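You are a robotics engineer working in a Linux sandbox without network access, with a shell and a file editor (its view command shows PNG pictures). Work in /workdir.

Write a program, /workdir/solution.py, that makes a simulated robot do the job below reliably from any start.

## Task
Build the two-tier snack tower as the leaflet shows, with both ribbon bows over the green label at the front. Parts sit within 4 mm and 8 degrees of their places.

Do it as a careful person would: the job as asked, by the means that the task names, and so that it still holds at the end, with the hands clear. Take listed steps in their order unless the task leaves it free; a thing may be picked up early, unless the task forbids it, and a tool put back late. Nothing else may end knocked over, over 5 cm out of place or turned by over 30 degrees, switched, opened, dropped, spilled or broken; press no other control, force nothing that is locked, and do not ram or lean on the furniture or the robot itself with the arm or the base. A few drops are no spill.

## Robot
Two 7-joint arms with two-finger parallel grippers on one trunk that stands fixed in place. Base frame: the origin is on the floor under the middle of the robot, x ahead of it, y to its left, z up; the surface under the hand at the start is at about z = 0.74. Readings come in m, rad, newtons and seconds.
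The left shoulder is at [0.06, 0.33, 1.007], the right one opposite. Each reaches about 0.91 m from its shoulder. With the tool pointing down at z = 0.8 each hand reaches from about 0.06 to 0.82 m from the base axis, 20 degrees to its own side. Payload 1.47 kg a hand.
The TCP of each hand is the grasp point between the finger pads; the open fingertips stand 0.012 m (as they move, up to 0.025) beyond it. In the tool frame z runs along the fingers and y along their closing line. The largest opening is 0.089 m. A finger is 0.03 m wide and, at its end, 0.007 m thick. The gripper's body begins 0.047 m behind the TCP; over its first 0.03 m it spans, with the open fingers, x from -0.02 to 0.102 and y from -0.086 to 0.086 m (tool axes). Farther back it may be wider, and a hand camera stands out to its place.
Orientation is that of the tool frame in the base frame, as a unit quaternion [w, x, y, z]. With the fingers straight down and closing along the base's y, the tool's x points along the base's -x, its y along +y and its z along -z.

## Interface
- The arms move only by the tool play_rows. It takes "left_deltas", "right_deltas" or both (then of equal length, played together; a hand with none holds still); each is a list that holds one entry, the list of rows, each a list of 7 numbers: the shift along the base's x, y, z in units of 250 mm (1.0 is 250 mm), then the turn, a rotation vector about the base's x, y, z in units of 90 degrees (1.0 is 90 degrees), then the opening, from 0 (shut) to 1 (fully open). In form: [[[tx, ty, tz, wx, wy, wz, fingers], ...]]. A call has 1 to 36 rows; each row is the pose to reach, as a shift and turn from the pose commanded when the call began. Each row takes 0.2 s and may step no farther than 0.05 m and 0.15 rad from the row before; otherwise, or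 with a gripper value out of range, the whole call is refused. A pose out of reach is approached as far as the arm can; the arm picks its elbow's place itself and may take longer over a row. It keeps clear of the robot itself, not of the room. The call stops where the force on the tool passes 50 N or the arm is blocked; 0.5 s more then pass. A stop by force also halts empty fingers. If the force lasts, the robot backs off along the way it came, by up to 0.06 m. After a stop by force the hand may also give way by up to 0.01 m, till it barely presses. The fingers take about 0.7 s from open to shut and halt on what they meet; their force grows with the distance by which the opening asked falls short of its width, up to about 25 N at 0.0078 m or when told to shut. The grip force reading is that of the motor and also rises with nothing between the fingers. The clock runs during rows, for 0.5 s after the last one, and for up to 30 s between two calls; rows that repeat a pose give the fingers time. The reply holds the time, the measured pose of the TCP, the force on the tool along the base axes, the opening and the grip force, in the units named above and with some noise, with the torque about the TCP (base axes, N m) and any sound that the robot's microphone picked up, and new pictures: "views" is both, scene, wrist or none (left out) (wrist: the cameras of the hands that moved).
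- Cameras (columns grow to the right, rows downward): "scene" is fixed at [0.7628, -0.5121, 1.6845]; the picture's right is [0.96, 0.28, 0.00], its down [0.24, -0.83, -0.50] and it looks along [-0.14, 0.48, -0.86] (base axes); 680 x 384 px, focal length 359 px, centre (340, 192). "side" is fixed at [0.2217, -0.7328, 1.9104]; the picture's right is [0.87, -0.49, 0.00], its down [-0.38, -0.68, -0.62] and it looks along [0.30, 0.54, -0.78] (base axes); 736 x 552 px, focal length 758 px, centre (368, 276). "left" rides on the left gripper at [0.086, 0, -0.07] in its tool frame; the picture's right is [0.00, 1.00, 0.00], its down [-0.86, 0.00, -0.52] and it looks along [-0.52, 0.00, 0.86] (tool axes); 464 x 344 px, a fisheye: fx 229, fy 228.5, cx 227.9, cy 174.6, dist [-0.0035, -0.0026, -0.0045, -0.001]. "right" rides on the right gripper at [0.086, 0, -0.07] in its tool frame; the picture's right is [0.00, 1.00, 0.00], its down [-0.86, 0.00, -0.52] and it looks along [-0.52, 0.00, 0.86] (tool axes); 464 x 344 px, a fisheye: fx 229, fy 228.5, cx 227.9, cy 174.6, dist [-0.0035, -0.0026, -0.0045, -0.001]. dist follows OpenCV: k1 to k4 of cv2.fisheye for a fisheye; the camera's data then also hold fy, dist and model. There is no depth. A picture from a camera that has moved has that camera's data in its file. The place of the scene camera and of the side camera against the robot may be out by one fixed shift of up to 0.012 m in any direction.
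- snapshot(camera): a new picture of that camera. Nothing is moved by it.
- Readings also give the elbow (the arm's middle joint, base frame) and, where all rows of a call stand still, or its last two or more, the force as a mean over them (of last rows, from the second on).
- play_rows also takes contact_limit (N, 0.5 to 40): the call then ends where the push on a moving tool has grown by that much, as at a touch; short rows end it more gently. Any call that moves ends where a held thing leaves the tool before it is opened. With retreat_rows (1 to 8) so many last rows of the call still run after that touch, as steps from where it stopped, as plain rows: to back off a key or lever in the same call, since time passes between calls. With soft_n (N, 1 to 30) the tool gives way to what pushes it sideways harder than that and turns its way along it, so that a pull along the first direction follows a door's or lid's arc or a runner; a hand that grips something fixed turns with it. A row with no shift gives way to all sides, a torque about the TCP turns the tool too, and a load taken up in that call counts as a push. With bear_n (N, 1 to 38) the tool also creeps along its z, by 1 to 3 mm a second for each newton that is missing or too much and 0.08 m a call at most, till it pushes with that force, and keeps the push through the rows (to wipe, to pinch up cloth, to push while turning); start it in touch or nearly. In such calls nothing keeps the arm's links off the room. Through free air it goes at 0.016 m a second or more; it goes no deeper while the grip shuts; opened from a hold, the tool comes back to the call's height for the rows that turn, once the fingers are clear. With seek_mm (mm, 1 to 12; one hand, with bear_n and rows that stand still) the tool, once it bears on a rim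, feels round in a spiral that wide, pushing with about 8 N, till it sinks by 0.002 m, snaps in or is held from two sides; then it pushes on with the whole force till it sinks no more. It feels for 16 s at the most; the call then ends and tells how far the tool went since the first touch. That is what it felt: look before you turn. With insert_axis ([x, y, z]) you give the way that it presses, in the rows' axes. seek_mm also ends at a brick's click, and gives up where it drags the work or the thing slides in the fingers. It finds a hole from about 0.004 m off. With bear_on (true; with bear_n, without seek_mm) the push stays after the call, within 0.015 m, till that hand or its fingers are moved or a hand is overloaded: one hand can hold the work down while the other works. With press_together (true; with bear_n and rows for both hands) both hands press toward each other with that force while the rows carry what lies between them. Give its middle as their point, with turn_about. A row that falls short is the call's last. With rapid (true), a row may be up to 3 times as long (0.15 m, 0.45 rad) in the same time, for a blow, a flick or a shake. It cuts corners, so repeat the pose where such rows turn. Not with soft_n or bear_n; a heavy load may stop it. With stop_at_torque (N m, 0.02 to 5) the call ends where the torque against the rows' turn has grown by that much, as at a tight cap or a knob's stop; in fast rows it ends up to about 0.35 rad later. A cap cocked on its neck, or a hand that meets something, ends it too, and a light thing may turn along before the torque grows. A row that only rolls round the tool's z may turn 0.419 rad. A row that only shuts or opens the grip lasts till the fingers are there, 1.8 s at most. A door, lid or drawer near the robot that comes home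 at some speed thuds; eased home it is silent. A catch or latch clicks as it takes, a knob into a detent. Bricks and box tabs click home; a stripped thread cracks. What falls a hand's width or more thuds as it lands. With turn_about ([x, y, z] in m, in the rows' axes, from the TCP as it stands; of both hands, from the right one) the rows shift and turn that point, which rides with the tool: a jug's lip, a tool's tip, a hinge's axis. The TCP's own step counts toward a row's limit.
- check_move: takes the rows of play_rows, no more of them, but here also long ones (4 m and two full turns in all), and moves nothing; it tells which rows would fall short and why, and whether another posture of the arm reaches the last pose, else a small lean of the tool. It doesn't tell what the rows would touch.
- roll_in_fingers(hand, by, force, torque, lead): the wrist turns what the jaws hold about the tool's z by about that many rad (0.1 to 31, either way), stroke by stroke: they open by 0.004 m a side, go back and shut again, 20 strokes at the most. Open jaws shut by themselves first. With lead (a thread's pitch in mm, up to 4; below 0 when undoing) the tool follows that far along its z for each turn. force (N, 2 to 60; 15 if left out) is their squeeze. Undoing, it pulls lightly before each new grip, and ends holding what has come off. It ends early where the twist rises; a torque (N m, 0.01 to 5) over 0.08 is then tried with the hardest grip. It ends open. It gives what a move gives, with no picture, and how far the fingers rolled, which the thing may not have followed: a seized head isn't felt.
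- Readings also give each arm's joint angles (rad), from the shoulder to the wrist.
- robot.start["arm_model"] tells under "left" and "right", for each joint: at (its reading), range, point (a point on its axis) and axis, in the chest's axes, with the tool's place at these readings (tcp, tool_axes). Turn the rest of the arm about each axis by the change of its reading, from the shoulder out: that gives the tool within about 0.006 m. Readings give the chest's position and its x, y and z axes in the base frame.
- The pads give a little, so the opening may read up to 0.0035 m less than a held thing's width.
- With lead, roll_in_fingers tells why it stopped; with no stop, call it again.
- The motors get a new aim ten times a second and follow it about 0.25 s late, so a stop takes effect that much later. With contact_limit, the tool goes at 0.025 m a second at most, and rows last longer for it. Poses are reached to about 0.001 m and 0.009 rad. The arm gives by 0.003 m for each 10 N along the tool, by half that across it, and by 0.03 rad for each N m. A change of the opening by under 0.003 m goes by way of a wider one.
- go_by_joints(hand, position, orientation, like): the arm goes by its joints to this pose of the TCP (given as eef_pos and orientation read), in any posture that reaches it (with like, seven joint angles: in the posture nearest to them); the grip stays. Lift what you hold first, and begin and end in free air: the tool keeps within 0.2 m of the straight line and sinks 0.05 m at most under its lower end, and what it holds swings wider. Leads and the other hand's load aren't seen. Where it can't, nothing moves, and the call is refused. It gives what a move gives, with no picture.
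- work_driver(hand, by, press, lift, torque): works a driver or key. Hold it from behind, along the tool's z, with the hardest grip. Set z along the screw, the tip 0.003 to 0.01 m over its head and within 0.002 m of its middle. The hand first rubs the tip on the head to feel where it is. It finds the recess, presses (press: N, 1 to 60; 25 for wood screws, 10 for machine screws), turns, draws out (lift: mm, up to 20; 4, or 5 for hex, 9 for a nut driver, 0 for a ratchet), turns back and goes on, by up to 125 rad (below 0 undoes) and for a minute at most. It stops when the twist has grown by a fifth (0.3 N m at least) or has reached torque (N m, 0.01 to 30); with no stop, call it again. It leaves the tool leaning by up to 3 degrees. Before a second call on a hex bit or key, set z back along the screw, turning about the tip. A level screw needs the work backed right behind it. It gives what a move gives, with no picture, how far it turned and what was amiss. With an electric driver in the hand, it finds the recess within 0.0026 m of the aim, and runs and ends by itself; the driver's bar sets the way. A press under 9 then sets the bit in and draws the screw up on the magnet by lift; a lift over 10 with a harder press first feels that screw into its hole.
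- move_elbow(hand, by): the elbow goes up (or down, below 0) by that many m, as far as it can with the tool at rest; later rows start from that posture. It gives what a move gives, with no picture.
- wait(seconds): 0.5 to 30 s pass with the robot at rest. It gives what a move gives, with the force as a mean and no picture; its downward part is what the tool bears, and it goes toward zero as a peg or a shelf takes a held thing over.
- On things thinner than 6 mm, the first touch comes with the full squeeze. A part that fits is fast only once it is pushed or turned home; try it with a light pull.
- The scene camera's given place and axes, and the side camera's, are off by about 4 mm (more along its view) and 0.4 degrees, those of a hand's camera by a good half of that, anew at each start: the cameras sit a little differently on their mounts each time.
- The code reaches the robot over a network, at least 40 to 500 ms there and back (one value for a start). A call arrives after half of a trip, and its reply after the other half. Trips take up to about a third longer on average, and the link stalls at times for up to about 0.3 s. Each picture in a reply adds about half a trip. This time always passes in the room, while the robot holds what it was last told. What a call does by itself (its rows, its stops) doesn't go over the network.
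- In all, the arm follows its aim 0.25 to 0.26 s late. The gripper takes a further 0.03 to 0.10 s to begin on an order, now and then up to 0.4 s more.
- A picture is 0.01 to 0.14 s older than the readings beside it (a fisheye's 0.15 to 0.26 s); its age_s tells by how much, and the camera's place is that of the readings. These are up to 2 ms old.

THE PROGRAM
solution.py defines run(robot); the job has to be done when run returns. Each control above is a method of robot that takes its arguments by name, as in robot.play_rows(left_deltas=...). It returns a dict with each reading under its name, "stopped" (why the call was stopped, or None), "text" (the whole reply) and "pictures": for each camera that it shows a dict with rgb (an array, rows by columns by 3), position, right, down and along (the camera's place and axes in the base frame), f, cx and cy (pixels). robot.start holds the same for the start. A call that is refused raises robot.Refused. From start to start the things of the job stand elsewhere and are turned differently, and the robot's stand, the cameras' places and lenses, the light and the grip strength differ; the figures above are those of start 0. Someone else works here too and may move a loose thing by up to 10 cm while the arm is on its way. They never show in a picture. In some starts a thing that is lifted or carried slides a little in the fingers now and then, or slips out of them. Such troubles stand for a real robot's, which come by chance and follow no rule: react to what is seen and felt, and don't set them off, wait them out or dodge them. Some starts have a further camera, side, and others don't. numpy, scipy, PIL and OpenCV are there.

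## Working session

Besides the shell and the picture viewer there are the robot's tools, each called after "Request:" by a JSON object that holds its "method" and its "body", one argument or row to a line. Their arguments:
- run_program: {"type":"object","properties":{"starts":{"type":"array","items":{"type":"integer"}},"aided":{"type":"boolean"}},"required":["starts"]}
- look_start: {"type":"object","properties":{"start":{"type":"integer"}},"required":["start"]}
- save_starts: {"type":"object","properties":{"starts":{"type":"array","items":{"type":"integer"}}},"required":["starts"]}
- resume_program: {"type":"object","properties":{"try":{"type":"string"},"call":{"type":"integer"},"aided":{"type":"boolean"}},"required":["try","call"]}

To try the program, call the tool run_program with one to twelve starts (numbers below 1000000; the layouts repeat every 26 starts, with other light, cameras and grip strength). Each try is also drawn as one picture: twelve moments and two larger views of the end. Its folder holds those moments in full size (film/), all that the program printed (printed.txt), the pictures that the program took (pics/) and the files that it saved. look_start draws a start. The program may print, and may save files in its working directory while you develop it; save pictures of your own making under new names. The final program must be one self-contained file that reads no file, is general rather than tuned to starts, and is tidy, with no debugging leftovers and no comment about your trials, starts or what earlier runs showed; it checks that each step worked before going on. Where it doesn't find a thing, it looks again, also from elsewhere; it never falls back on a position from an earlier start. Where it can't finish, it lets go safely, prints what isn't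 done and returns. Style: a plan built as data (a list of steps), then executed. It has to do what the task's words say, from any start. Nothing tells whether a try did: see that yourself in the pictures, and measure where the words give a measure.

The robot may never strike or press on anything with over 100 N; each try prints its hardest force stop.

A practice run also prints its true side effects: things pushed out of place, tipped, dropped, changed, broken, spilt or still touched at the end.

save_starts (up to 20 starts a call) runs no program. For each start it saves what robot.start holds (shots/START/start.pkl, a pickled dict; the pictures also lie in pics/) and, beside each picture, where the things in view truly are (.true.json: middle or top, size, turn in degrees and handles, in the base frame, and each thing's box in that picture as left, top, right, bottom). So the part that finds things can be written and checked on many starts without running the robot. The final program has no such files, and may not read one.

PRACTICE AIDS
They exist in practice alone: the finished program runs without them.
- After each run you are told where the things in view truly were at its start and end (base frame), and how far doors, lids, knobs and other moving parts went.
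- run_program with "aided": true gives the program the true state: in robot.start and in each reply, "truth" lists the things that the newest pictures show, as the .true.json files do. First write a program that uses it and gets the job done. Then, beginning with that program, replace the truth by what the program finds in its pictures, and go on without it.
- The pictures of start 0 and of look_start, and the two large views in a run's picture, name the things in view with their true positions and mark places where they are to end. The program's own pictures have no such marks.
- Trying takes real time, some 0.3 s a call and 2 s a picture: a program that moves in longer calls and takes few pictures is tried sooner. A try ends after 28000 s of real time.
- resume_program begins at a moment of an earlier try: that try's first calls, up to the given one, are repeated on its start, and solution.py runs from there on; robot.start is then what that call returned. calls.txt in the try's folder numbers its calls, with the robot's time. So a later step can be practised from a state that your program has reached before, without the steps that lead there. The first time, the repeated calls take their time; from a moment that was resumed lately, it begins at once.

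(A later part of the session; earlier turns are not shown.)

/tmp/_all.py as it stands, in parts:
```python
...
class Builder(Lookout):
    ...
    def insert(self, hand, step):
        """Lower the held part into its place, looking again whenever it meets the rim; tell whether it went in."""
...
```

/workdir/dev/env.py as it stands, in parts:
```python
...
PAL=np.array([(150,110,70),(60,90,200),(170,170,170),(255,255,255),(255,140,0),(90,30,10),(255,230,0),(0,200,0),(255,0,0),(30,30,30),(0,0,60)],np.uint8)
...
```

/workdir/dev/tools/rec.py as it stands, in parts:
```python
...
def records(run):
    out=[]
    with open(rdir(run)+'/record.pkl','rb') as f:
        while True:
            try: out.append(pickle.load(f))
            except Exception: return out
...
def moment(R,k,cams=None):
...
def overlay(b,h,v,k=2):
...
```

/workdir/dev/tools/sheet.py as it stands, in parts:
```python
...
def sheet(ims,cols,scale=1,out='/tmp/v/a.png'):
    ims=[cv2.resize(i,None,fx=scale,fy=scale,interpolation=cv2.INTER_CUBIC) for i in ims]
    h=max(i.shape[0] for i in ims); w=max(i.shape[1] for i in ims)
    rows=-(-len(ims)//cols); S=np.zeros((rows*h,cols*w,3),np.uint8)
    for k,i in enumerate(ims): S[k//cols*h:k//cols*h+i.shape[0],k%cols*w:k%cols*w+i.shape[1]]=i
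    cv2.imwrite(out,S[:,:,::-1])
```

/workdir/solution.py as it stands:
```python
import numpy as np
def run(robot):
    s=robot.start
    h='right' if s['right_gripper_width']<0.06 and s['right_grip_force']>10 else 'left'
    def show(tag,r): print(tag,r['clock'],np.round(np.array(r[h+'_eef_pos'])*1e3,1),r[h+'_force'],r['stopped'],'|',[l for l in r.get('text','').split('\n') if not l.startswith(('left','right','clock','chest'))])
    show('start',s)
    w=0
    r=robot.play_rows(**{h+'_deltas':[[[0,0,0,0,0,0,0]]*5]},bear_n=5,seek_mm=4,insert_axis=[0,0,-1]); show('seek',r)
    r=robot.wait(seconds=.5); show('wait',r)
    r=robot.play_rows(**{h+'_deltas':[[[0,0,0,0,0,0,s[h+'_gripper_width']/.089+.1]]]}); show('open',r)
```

Request:
{"method": "resume_program", "body": {
  "try": "012_start0",
  "call": 58
}}

```text
start 0: the program ran to its end; ended at 146 s after 3 calls; force stops 0; side effects: none; picture: runs/013_start0/film.png
truly, at the start (base frame, m): tower base middle [0.564, 0.008, 0.765], turned -90.0 degrees; pandan wafer pack middle [0.772, 0.279, 0.795], turned -174.0 degrees; chocolate wafer pack middle [0.459, 0.226, 0.795], turned -43.0 degrees; pandan wafer pack middle [0.539, 0.165, 0.795], turned -174.0 degrees; chocolate wafer pack middle [0.729, 0.337, 0.795], turned -132.0 degrees; pandan wafer pack middle [0.75, -0.05, 0.795], turned -63.0 degrees; chocolate wafer pack middle [0.601, 0.326, 0.795], turned 176.0 degrees; pandan wafer pack middle [0.488, 0.314, 0.795], turned 128.0 degrees; chocolate wafer pack middle [0.844, 0.248, 0.786], turned 34.0 degrees; toffee bar middle [0.571, 0.268, 0.784], turned 11.0 degrees; toffee bar middle [0.411, 0.42, 0.775], turned -76.0 degrees; toffee bar middle [0.334, 0.076, 0.775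], turned 148.0 degrees; toffee bar middle [0.665, 0.161, 0.784], turned 156.0 degrees; card column middle [0.504, -0.159, 0.796], turned 47.0 degrees; upper tier middle [0.69, -0.2, 0.799], turned -90.0 degrees; large ribbon hoop middle [0.58, -0.34, 0.762], turned -90.0 degrees
truly, at the end (base frame, m): tower base middle [0.564, 0.008, 0.765], turned -90.0 degrees; pandan wafer pack middle [0.772, 0.279, 0.795], turned -174.0 degrees; chocolate wafer pack middle [0.459, 0.226, 0.795], turned -43.0 degrees; pandan wafer pack middle [0.539, 0.165, 0.795], turned -174.0 degrees; chocolate wafer pack middle [0.729, 0.337, 0.795], turned -132.0 degrees; pandan wafer pack middle [0.75, -0.05, 0.795], turned -63.0 degrees; chocolate wafer pack middle [0.601, 0.326, 0.795], turned 176.0 degrees; pandan wafer pack middle [0.488, 0.314, 0.795], turned 128.0 degrees; chocolate wafer pack middle [0.844, 0.248, 0.786], turned 34.0 degrees; toffee bar middle [0.571, 0.268, 0.784], turned 11.0 degrees; toffee bar middle [0.411, 0.42, 0.775], turned -76.0 degrees; toffee bar middle [0.334, 0.076, 0.775], turned 148.0 degrees; toffee bar middle [0.665, 0.161, 0.784], turned 156.0 degrees; card column middle [0.565, 0.008, 0.81], turned 0.0 degrees; upper tier middle [0.69, -0.2, 0.799], turned -90.0 degrees; large ribbon hoop middle [0.581, -0.34, 0.762], turned -90.0 degrees
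start 139.7 [564.   10.9 877.3] [1.0, -0.9, 0.9] stopped in row 5 (right hand): the force on the tool changed by as much as was asked; the commanded pose now lies on the row's line, as far along as the tool got | ["stopped in row 5 (right hand): the force on the tool changed by as much as was asked; the commanded pose now lies on the row's line, as far along as the tool got"]
seek 143.6 [564.8  10.5 861. ] [-0.2, -0.4, 0.1] stopped in row 5 (right hand): it sank and bears again, or is held from two sides; the commanded pose is now the measured one | ['the right tool went since the first touch: [0.0005, -0.0001, -0.0161]', 'stopped in row 5 (right hand): it sank and bears again, or is held from two sides; the commanded pose is now the measured one']
wait 144.6 [564.8  10.5 861. ] [0.4, 0.2, 0.2] None | []
open 145.6 [564.8  10.5 861. ] [0.5, -0.4, -1.2] None | []
```

```bash
cd /workdir/dev; grep -h 'gone' ../runs/012_start*/printed.txt | cut -c1-70 | awk 'NR<8||NR%3==0' | head -20; python3 - <<'E'
import sys; sys.path.insert(0,'/workdir/dev/tools')
from rec import *
ims=[]
for run_,c in (('012_start0',480),('012_start5',435),('012_start5',456)):
    R=records(run_); b,h,v=moment(R,c); ims+=[overlay(b,h,v,1.4),cv2.resize(PAL[v.labels],None,fx=1.4,fy=1.4,interpolation=cv2.INTER_NEAREST)]
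sheet(ims,2)
E
```

```text
[416] gone brown pack [0.6106 0.0545 0.8083] 778 650
[429] gone brown pack [ 0.608  -0.0388  0.8084] 720 564
[470] gone brown pack [0.61   0.0541 0.8083] 0 250
[470] gone large hoop [0.5539 0.0089 0.794 ] 111 153
[480] gone brown pack [0.61   0.0541 0.8083] 0 227
[490] gone brown pack [0.61   0.0541 0.8083] 0 224
[500] gone brown pack [0.61   0.0541 0.8083] 0 264
[510] gone large hoop [0.5539 0.0089 0.794 ] 112 124
[540] gone brown pack [0.61   0.0541 0.8083] 0 245
[423] gone brown pack [0.4745 0.0313 0.8084] 522 464
[456] gone brown pack [0.4749 0.0315 0.8084] 468 520
[486] gone brown pack [0.4749 0.0315 0.8084] 473 393
```

View /tmp/v/a.png

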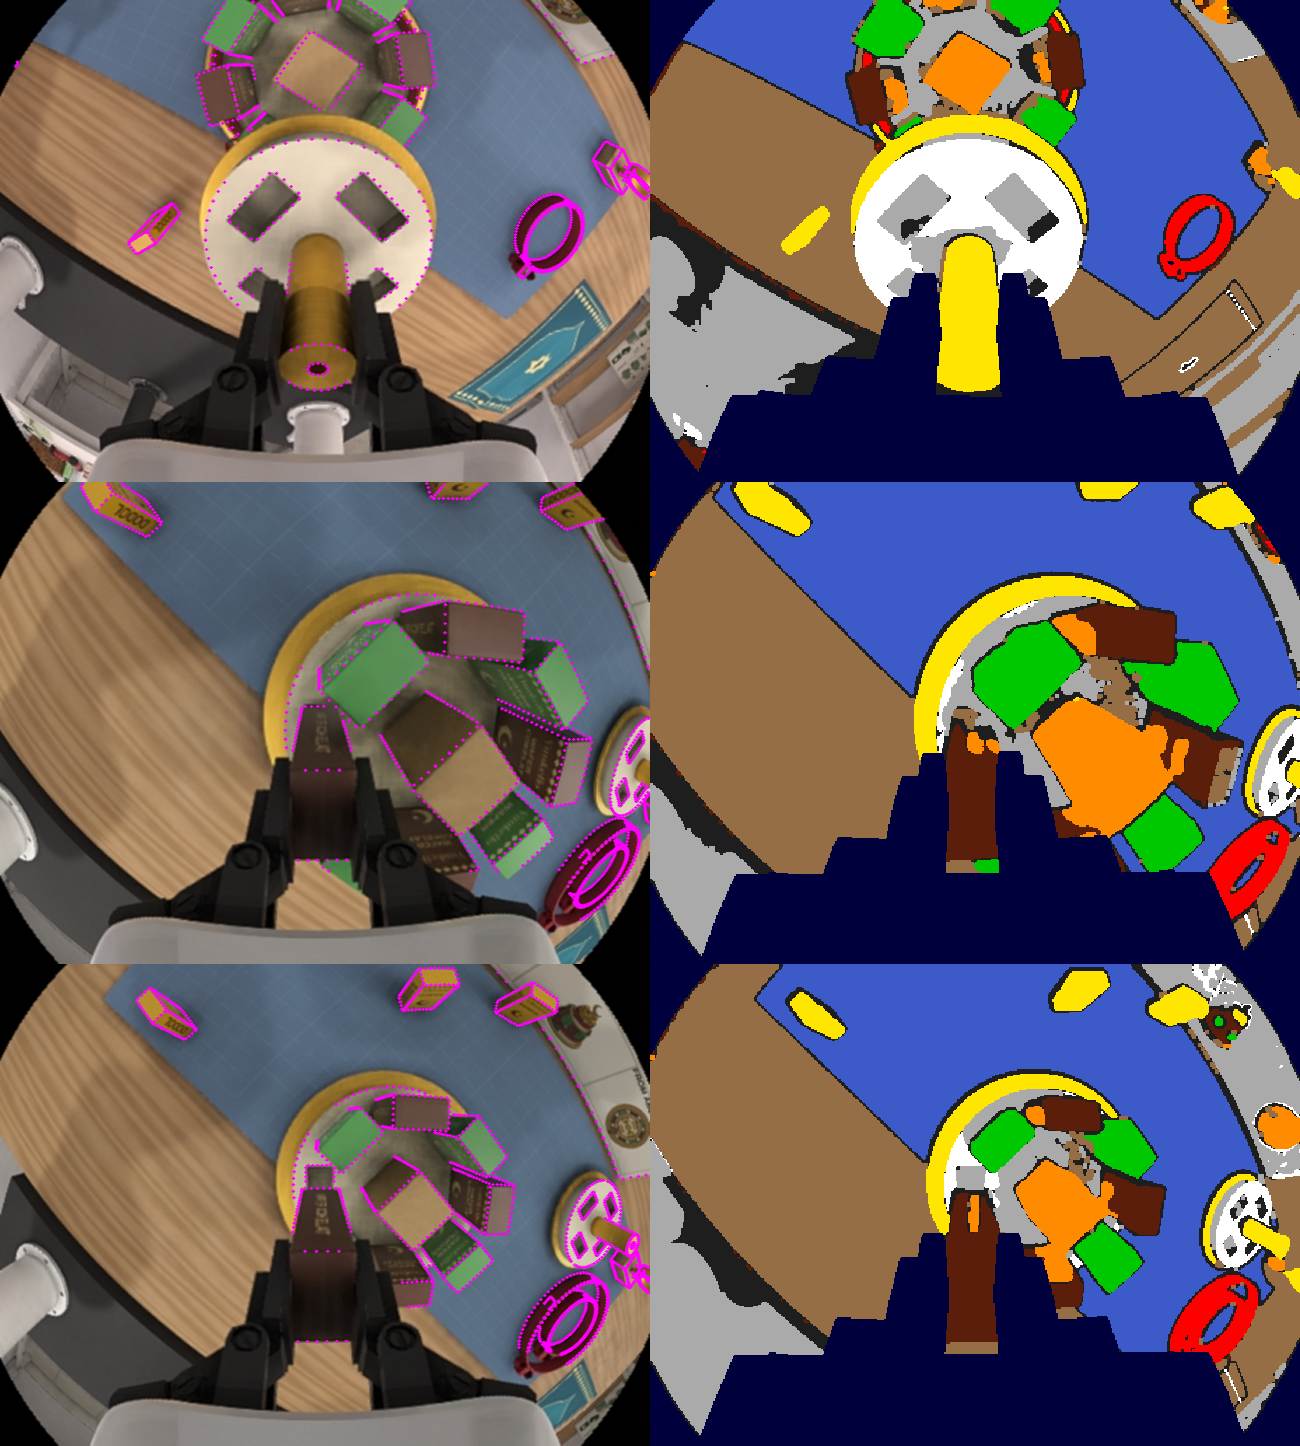

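```bash
cd /workdir/dev; wc -l p*.py tools/*; cat build.sh; cat p0_debug.py p1_geometry.py
```

```text
    32 p0_debug.py
   129 p1_geometry.py
   126 p2_robot.py
   144 p3_view.py
   194 p4_shapes.py
   183 p5_fit.py
   251 p6_scene.py
   148 p7_hand.py
   313 p8_planner.py
   436 p9_builder.py
    70 tools/collect.py
     7 tools/ed.py
    47 tools/exp1.py
    54 tools/exp2.py
    59 tools/fake.py
     1 tools/leaf.pkl
    60 tools/rec.py
     1 tools/runfake.sh
     1 tools/runscene.sh
    16 tools/scenetest.py
     7 tools/sheet.py
    13 tools/sum.py
  2292 total
#!/bin/bash
cd /workdir/dev
if [ "$1" = final ]; then cat p[1-9]_*.py | grep -v '#dbg$' > ../solution.py; else cat p0_debug.py p[1-9]_*.py > ../solution.py; fi
python3 -m py_compile ../solution.py && wc -l ../solution.py; rm -rf ../__pycache__
import pickle as _pk, time as _tm
def note(*a):
    import numpy as np
    f=lambda x: np.array2string(x,precision=(4 if np.abs(x).max()<1.2 and x.size==3 and abs(x[2])>.5 else 2) if np.abs(x).max()>.05 else 4,suppress_small=True,separator=' ') if isinstance(x,np.ndarray) and x.ndim else (f'{float(x):.3g}' if isinstance(x,(float,np.floating,np.ndarray)) else str(x))
    print(f'[{Recorder.count}]',*map(f,a),flush=True)
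class Recorder:
    count=0; builder=None; enabled=True
    def __init__(s,robot):
        s.robot=robot; s.start=robot.start; s.Refused=robot.Refused; s.f=open('record.pkl','wb') if Recorder.enabled else None; s.save('start',{},robot.start)
    def save(s,name,args,r):
        import cv2
        if not s.f: return
        r=dict(r)
        b=Recorder.builder
        if b and r.get('pictures'):
            r['_state']=dict(mat=b.scene.mat,things=[(t.shape.name,t.frame,t.step and PLAN.index(t.step)) for t in b.scene.things],
                hands={h.side:(h.camera.mount,h.held and (h.held.shape.name,h.held.frame)) for h in b.hands})
        if r.get('pictures'): r['pictures']={k:{**p,'rgb':cv2.imencode('.png',p['rgb'])[1]} for k,p in r['pictures'].items()}
        _pk.dump((name,args,r),s.f); s.f.flush()
    def __getattr__(s,name):
        def call(**args):
            Recorder.count+=1
            try: r=getattr(s.robot,name)(**args)
            except s.Refused as e:
                s.save(name,args,{'refused':str(e)}); raise
            s.save(name,args,r)
            for l in str(r.get('text','')).split('\n'):
                if 'sound' in l.lower() or 'thud' in l: note('SOUND',l[:100])
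            return r
        return call
def audit(b):
    note('cpu',_tm.process_time(),'clock',b.link.state['clock'])
"""Builds the two-tier snack tower of the leaflet.

The hand cameras find every part by fitting its shape to the pictures. PLAN lists the
leaflet's steps; each one picks a part, measures how it sits in the fingers, sets it in
its place and checks the result. Lengths are in metres, and a pose is a 4 x 4 matrix in
the robot's base frame.
"""
import collections
import contextlib
import functools
import itertools
import math
from dataclasses import dataclass, field

import cv2
import numpy as np
from scipy import ndimage
from scipy.spatial.transform import Rotation

# ---------------------------------------------------------------- poses and solids

X, Y, Z = np.eye(3)


def pose(position=(0, 0, 0), axes=np.eye(3)):
    out = np.eye(4)
    out[:3, :3], out[:3, 3] = axes, position
    return out


def shift(x=0.0, y=0.0, z=0.0):
    return pose((x, y, z))


def turn(axis, degrees):
    return pose(axes=Rotation.from_rotvec(np.radians(degrees) * np.asarray(axis)).as_matrix())


def twist(vector):
    """The pose of a shift and a rotation vector, given as six numbers."""
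    return pose(vector[:3], Rotation.from_rotvec(vector[3:]).as_matrix())


def inv(frame):
    return np.linalg.inv(frame)


def apply(frame, points):
    return np.asarray(points) @ frame[:3, :3].T + frame[:3, 3]


def unit(vector):
    return vector / (np.linalg.norm(vector, axis=-1, keepdims=True) + 1e-12)


def heading(frame):
    return math.degrees(math.atan2(frame[1, 0], frame[0, 0]))


def wrap(degrees, period=360):
    return (degrees + period / 2) % period - period / 2


def apart(a, b):
    """Distance and angle in degrees between two poses."""
    cosine = (np.trace(a[:3, :3].T @ b[:3, :3]) - 1) / 2
    return np.linalg.norm(a[:3, 3] - b[:3, 3]), math.degrees(math.acos(np.clip(cosine, -1, 1)))


def solid(frame, half, disc=0.0, ball=0.0):
    """A box swept by a disc (about its z) and a ball, as a row of 17 numbers."""
    return np.r_[frame[:3, 3], frame[:3, :3].ravel(), half, disc, ball]


def block(xs, ys, zs):
    spans = np.array([xs, ys, zs], float)
    return solid(pose(spans.mean(1)), np.abs(spans[:, 1] - spans[:, 0]) / 2)


def drum(radius, bottom, top):
    return solid(shift(z=(bottom + top) / 2), (0, 0, (top - bottom) / 2), disc=radius)


def rods(a, b, radius):
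    """Capsules from the points a to the points b."""
    z = unit(b - a)
    x = unit(np.cross(z, [0.36, 0.48, 0.8]))
    out = np.zeros(a.shape[:-1] + (17,))
    out[..., :3] = (a + b) / 2
    out[..., 3:12] = np.stack([x, np.cross(z, x), z], -1).reshape(a.shape[:-1] + (9,))
    out[..., 14], out[..., 16] = np.linalg.norm(b - a, axis=-1) / 2, radius
    return out


def placed(frames, solids):
    """Solids (k, 17) carried to each of the frames (..., 4, 4)."""
    solids, frames = np.asarray(solids), np.asarray(frames)
    axes = frames[..., None, :3, :3]
    out = np.broadcast_to(solids, frames.shape[:-2] + solids.shape).copy()
    out[..., :3] = (axes @ solids[:, :3, None])[..., 0] + frames[..., None, :3, 3]
    out[..., 3:12] = (axes @ solids[:, 3:12].reshape(-1, 3, 3)).reshape(out.shape[:-1] + (9,))
    return out


def extent(solids, directions):
    """How far each solid reaches from its middle along each of its directions."""
    local = directions @ solids[:, 3:12].reshape(-1, 3, 3)
    return ((np.abs(local) * solids[:, None, 12:15]).sum(-1) + solids[:, None, 16]
            + solids[:, None, 15] * np.hypot(local[..., 0], local[..., 1]))


def clearance(moving, fixed, cap=0.03):
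    """For each group of solids (n, k, 17), a lower bound of its gap to the fixed ones."""
    out = np.full(len(moving), cap)
    if not len(fixed) or not moving.size:
        return out
    flat, fixed = moving.reshape(-1, 17), np.asarray(fixed)
    reach = extent(flat, np.eye(3)[None])[:, None] + extent(fixed, np.eye(3)[None]) + cap
    i, j = np.nonzero((np.abs(flat[:, None, :3] - fixed[:, :3]) < reach).all(-1))
    a, b = flat[i], fixed[j]
    line = b[:, None, :3] - a[:, None, :3]
    ax, bx = (s[:, 3:12].reshape(-1, 3, 3).swapaxes(1, 2) for s in (a, b))
    crossed = np.cross(ax[:, :, None], bx[:, None]).reshape(-1, 9, 3)
    directions = unit(np.concatenate([ax, bx, crossed, line, line * [1, 1, 0]], 1) + 1e-7 * X)
    gaps = np.abs((directions * line).sum(-1)) - extent(a, directions) - extent(b, directions)
    np.minimum.at(out, i // moving.shape[1], gaps.max(1))
    return out
```

```bash
cd /workdir/dev; cat p2_robot.py p3_view.py
```

```text
# ---------------------------------------------------------------- the robot's shape

FULL_OPENING = 0.089
FINGER_HALF = 0.016
UPPER_ARM = np.array([0.0525, 0.0, 0.293])
FOREARM = np.array([-0.0775, 0.0, 0.3425])
WRIST = np.array([-0.076, 0.0, 0.2468])
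POINTING_DOWN = turn(X, 180)
LENS = pose((0.0862, 0, -0.0708), np.array([[0, 1, 0], [-0.8556, 0, -0.5176], [-0.5176, 0, 0.8556]]).T)
POLE = solid(shift(-0.05, 0, 1.3), (0, 0, 0.6), disc=0.05)
HOUSING = [
    block((-0.031, 0.031), (-0.053, 0.053), (-0.090, -0.045)),
    block((-0.039, 0.039), (-0.053, 0.053), (-0.185, -0.090)),
    block((-0.060, -0.030), (-0.018, 0.018), (-0.120, -0.077)),
    block((0.070, 0.112), (-0.014, 0.014), (-0.100, -0.063)),
    block((0.035, 0.080), (-0.008, 0.008), (-0.125, -0.085)),
]


def fingertip(opening):
    """How far the fingertips stand beyond the TCP."""
    return float(np.interp(opening, [0, 0.03, 0.053, 0.07, FULL_OPENING], [0.024, 0.0245, 0.022, 0.018, 0.012]))


def fingers(opening, shut=None):
    """The solids that the fingers sweep between two openings."""
    shut = opening if shut is None else shut
    tip, back = fingertip(shut), fingertip(opening)
    bands = [(0.007, tip, back - 0.014), (0.013, tip - 0.014, back - 0.042),
             (0.028, tip - 0.042, back - 0.058), (0.045, tip - 0.058, back - 0.095)]
    return [block((-FINGER_HALF, FINGER_HALF), (side * shut / 2, side * (opening / 2 + thick)), (low, high))
            for side in (-1, 1) for thick, low, high in bands]


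def about(axis, angles):
    """Rotation matrices about the y (1) or z (2) axis."""
    i, j = ((2, 0), (0, 1))[axis - 1]
    out = np.zeros(np.shape(angles) + (3, 3))
    out[..., axis, axis] = 1
    out[..., i, i] = out[..., j, j] = np.cos(angles)
    out[..., j, i], out[..., i, j] = np.sin(angles), -np.sin(angles)
    return out


class Arm:
    """Kinematics of one arm."""

    def __init__(self, start, side):
        model = start["arm_model"][side]
        self.shoulder = np.array(start["chest position"]) + model["point"][0]
        self.signs = np.where(np.arange(7) % 2, 1.0, np.sign(model["axis"][0][2]))
        self.low, self.high = np.array(model["range"]).T

    def forward(self, joints):
        """Tool poses and the solids of the links at joint angles (n, 7)."""
        q = np.asarray(joints) * self.signs
        upper = about(2, q[:, 0]) @ about(1, q[:, 1]) @ about(2, q[:, 2])
        fore = upper @ about(1, q[:, 3])
        hand = fore @ about(2, q[:, 4]) @ about(1, q[:, 5])
        elbow = self.shoulder + upper @ UPPER_ARM
        wrist = elbow + fore @ FOREARM
        tools = np.tile(np.eye(4), (len(q), 1, 1))
        tools[:, :3, :3], tools[:, :3, 3] = hand @ about(2, q[:, 6] + np.pi), wrist + hand @ WRIST
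        bend = elbow + fore @ (FOREARM * X)
        links = [rods(np.broadcast_to(self.shoulder, elbow.shape), elbow, 0.08),
                 rods(elbow, bend, 0.08), rods(bend, wrist - 0.03 * fore[..., 2], 0.055),
                 rods(wrist - 0.035 * hand[..., 1], wrist + 0.035 * hand[..., 1], 0.055),
                 rods(wrist, wrist + hand @ (WRIST * [1, 0, 0.12]), 0.048)]
        return tools, np.stack(links, 1)

    def postures(self, tools, last):
        """The postures, and their costs, that reach tool poses (n, 4, 4) at last-joint angles (n, k)."""
        hand = tools[:, None, :3, :3] @ about(2, -last - np.pi)
        line = tools[:, None, :3, 3] - hand @ WRIST - self.shoulder
        length = np.linalg.norm(line, axis=-1)
        a, b = np.linalg.norm(UPPER_ARM), np.linalg.norm(FOREARM)
        fold = np.arccos(np.clip((length ** 2 - a * a - b * b) / (2 * a * b), -1, 1))
        elbow = fold + math.atan2(UPPER_ARM[0], UPPER_ARM[2]) - math.atan2(FOREARM[0], FOREARM[2])
        seen = unit(about(1, -elbow) @ UPPER_ARM + FOREARM)
        line, pivot = unit(line), hand[..., 1]
        slant = (line * pivot).sum(-1)
        first = unit(pivot - slant[..., None] * line)
        cosine = -seen[..., 2] * slant / (seen[..., 0] * np.sqrt(1 - slant ** 2) + 1e-12)
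        found, costs = [], []
        for sign in (1, -1):
            sine = sign * np.sqrt(np.clip(1 - cosine ** 2, 0, 1))
            across = np.clip(cosine, -1, 1)[..., None] * first + sine[..., None] * np.cross(line, first)
            z = seen[..., 2:] * line + seen[..., :1] * across
            x = seen[..., :1] * line - seen[..., 2:] * across
            fore = np.stack([x, np.cross(z, x), z], -1)
            upper, rest = fore @ about(1, -elbow), fore.swapaxes(-1, -2) @ hand
            lean = np.where(upper[..., 2, 0] > 0, -1.0, 1.0)
            q = np.stack([np.arctan2(lean * upper[..., 1, 2], lean * upper[..., 0, 2]),
                          lean * np.arccos(np.clip(upper[..., 2, 2], -1, 1)),
                          np.arctan2(lean * upper[..., 2, 1], -lean * upper[..., 2, 0]), elbow,
                          np.arctan2(-rest[..., 0, 1], rest[..., 1, 1]),
                          np.arctan2(-rest[..., 2, 0], rest[..., 2, 2]),
                          last], -1) * self.signs
            level = unit(np.cross(Z, line))
            swivel = np.arccos(np.clip((fore[..., 1] * level).sum(-1), -1, 1))
            valid = ((np.abs(cosine) <= 1) & (length < a + b - 0.002) & (length > 0.2) & (swivel < 1.0)
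                     & (q > self.low + 0.1).all(-1) & (q < self.high - 0.1).all(-1))
            cost = (4 * swivel ** 2 + 0.3 * q[..., 2] ** 2 + 0.15 * q[..., 4] ** 2
                    + 2 * np.clip(1 - np.abs(q[..., 5]) / 0.4, 0, 1)
                    + 3 * np.clip(1 - (a + b - length) / 0.02, 0, 1) + 4 * np.clip((0.28 - length) / 0.08, 0, 1)
                    + 3 * np.clip(np.abs(q[..., 6]) - 2.5, 0, 1))
            found.append(q)
            costs.append(np.where(valid, cost, np.inf))
        return np.concatenate(found, 1), np.concatenate(costs, 1)

    def solve(self, tools, near=None):
        """The easiest posture for each tool pose, close to `near` if given; inf cost if there is none."""
        tools = np.asarray(tools).reshape(-1, 4, 4)
        rows, middle = np.arange(len(tools)), np.zeros((len(tools), 1))
        for samples in (np.linspace(-2.9, 2.9, 81), np.linspace(-0.07, 0.07, 29)):
            q, cost = self.postures(tools, middle + samples)
            score = cost
            if near is not None:
                change = np.abs(q - np.reshape(near, (-1, 1, 7)))[..., 3:]
                cost = np.where(change.max(-1) < 1.3, cost, np.inf)
                score = cost + 3 * (change ** 2).sum(-1)
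            best = score.argmin(1)
            middle = q[rows, best, 6:] * self.signs[6]
        return q[rows, best], cost[rows, best]


# ---------------------------------------------------------------- pictures

WOOD, BLUE, PAPER, WHITE, CARD, BROWN, YELLOW, GREEN, RED, VAGUE, UNSEEN = range(11)


def disc(size):
    return cv2.getStructuringElement(cv2.MORPH_ELLIPSE, (size, size))


def tidy(mask, close, open_):
    mask = cv2.morphologyEx(mask.astype(np.uint8), cv2.MORPH_OPEN, disc(2) | 1)
    mask = cv2.morphologyEx(mask, cv2.MORPH_CLOSE, disc(close))
    return cv2.morphologyEx(mask, cv2.MORPH_OPEN, disc(open_)) > 0


def tones(image, blur):
    """Log red over green, log green over blue and log green."""
    logs = np.log(cv2.GaussianBlur(image, (0, 0), blur) + 4)
    return np.dstack([logs[..., 0] - logs[..., 1], logs[..., 1] - logs[..., 2], logs[..., 1]])


@dataclass
class Camera:
    """What has been learnt about a camera: how it sits on its mount, and how it shows mat and wood."""
    mount: np.ndarray = field(default_factory=pose)
    mat: tuple = (-0.2, -0.2, 4.7)
    wood: float = -0.095

    def label(self, image):
        """The colour of every pixel, judged against the blue of the mat."""
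        sharp, smooth = tones(image, 0.7), tones(image, 1.3)
        a, b, light = np.moveaxis(smooth, -1, 0)
        blue = (a + b < -0.2) & (np.abs(a - b) < 0.15) & (light > 3.8)
        if blue.sum() > 4000:
            self.mat = np.median(smooth[blue], 0)
        a, b, light = np.moveaxis(smooth - self.mat, -1, 0)
        tan, hue = (np.abs(a - 0.41) < 0.1) & (np.abs(b - 0.52) < 0.12), 0.67 * b - a - 0.068 * light
        if tan.sum() > 20000:
            self.wood = np.median(hue[tan])
        a, b, light = np.moveaxis(sharp - self.mat, -1, 0)
        plain = (np.abs(a - 0.2) < 0.11) & (np.abs(b - 0.25) < 0.17)
        red = a - b > 0.55
        labels = np.where(light < -0.55, VAGUE, WOOD).astype(np.uint8)
        for colour, mask in (
                (BLUE, (np.abs(a) < 0.1) & (np.abs(b) < 0.12)), (PAPER, plain),
                (WHITE, plain & (b > 0.26) & (light > 0.35)),
                (CARD, tidy(tan & (hue > self.wood + 0.018), 5, 5)), (VAGUE, plain & (light < -0.6)),
                (BROWN, tidy((a - 0.7 * b > 0.16 + 0.05 * light) & (a > 0.33) & (light < 0.2) & ~red, 9, 3)),
                (YELLOW, tidy((b > 0.62) & (a > 0.25) & (b - a > 0.26), 7, 3)),
                (GREEN, tidy((a < 0.1) & (b > 0.4) & (b - a > 0.45), 7, 3)), (RED, red), (UNSEEN, light < -2.4)):
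            labels[mask] = colour
        for colour in (WOOD, PAPER, CARD):
            mask = (labels == colour).astype(np.uint8)
            labels[mask > cv2.morphologyEx(mask, cv2.MORPH_OPEN, disc(3) | 1)] = VAGUE
        return labels


class View:
    """One picture; the pixels that show the robot's own solids count as unseen."""

    def __init__(self, picture, camera, robot=()):
        self.camera = camera
        axes = np.array([picture["right"], picture["down"], picture["along"]]).T
        self.given = pose(picture["position"], Rotation.from_matrix(axes).as_matrix())
        self.focal = picture["f"], picture.get("fy", picture["f"])
        self.centre = picture["cx"], picture["cy"]
        self.bend = picture.get("dist") if picture.get("model") == "fisheye" else None
        self.image = np.ascontiguousarray(picture["rgb"])
        self.labels = camera.label(self.image.astype(np.float32))
        self.labels[self.outline(robot)] = UNSEEN

    @property
    def eye(self):
        return self.given @ self.camera.mount

    def pixels(self, x, y, z):
        """Columns and rows of points in the camera's axes."""
        if self.bend is None:
            scale = 1 / np.maximum(z, 1e-3)
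        else:
            radius = np.sqrt(x * x + y * y) + 1e-9
            angle = np.arctan2(radius, z)
            k, square = self.bend, np.minimum(angle * angle, 2)
            scale = angle * (1 + square * (k[0] + square * (k[1] + square * (k[2] + square * k[3])))) / radius
        return self.centre[0] + self.focal[0] * x * scale, self.centre[1] + self.focal[1] * y * scale

    def project(self, points, eye=None):
        local = apply(inv(self.eye if eye is None else eye), points)
        return np.stack(self.pixels(*np.moveaxis(local, -1, 0)), -1)

    def rays(self, columns, rows):
        """Rough directions of pixels in the base frame."""
        x, y = (columns - self.centre[0]) / self.focal[0], (rows - self.centre[1]) / self.focal[1]
        angle = np.hypot(x, y) + 1e-9
        z = np.ones_like(x) if self.bend is None else angle / np.tan(angle)
        return unit(np.stack([x, y, z], -1)) @ self.eye[:3, :3].T

    def outline(self, solids, margin=1):
        """The pixels that show these solids."""
        mask = np.zeros(self.labels.shape, np.uint8)
        ring = np.array([(math.cos(a), math.sin(a), 0) for a in np.arange(32) * np.pi / 16])
        square = ring / np.abs(ring).max(1, keepdims=True)
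        for row in solids:
            loop = square * row[12:15] + ring * (row[15] + row[16])
            points = np.vstack([loop + Z * (row[14] + row[16]) * height for height in (-1, -0.5, 0, 0.5, 1)])
            points = points @ row[3:12].reshape(3, 3).T + row[:3]
            points = points[unit(points - self.eye[:3, 3]) @ self.eye[:3, 2] > 0.1]
            if len(points) > 2:
                cv2.fillConvexPoly(mask, cv2.convexHull(self.project(points).round().astype(np.int32)), 1)
        return cv2.dilate(mask, disc(2 * margin + 1)) > 0


def evidence(labels, colours):
    """Per pixel: 1 for the colours, -1 for bare background, about 0 where something else may hide it."""
    table = np.full(UNSEEN + 1, -0.2, np.float32)
    table[[WOOD, BLUE, PAPER]], table[[VAGUE, UNSEEN]] = -1, 0
    table[list(colours)] = 1
    return cv2.GaussianBlur(table[labels], (0, 0), 1.5)


def hidden(points, eye, solids, margin):
    """Which points lie behind one of the solids, grown by the margin, as seen from the eye."""
    if not len(solids):
        return np.zeros(len(points), bool)
    solids = np.asarray(solids)
    axes = solids[:, 3:12].reshape(-1, 3, 3)
    start = (points - solids[:, None, :3]) @ axes
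    way = (eye - points) @ axes + 1e-9
    half = solids[:, None, 12:15] + solids[:, None, 15:16] * [1, 1, 0] + margin
    a, b = (-half - start) / way, (half - start) / way
    radius = np.where(solids[:, 15:16] > 0, half[..., 0], 9.0)
    flat = (way[..., :2] ** 2).sum(-1)
    middle = -(start * way)[..., :2].sum(-1) / flat
    chord = np.sqrt(np.clip(middle ** 2 - ((start[..., :2] ** 2).sum(-1) - radius ** 2) / flat, 0, None))
    enter = np.maximum(np.minimum(a, b).max(-1), np.maximum(middle - chord, 0))
    leave = np.minimum(np.maximum(a, b).min(-1), np.minimum(middle + chord, 1))
    return (enter < leave).any(0)


def sample(image, columns, rows, outside=0, method=cv2.INTER_LINEAR):
    columns, rows = (np.atleast_2d(np.asarray(v, np.float32)) for v in (columns, rows))
    return cv2.remap(image, columns, rows, method, borderValue=outside)
```

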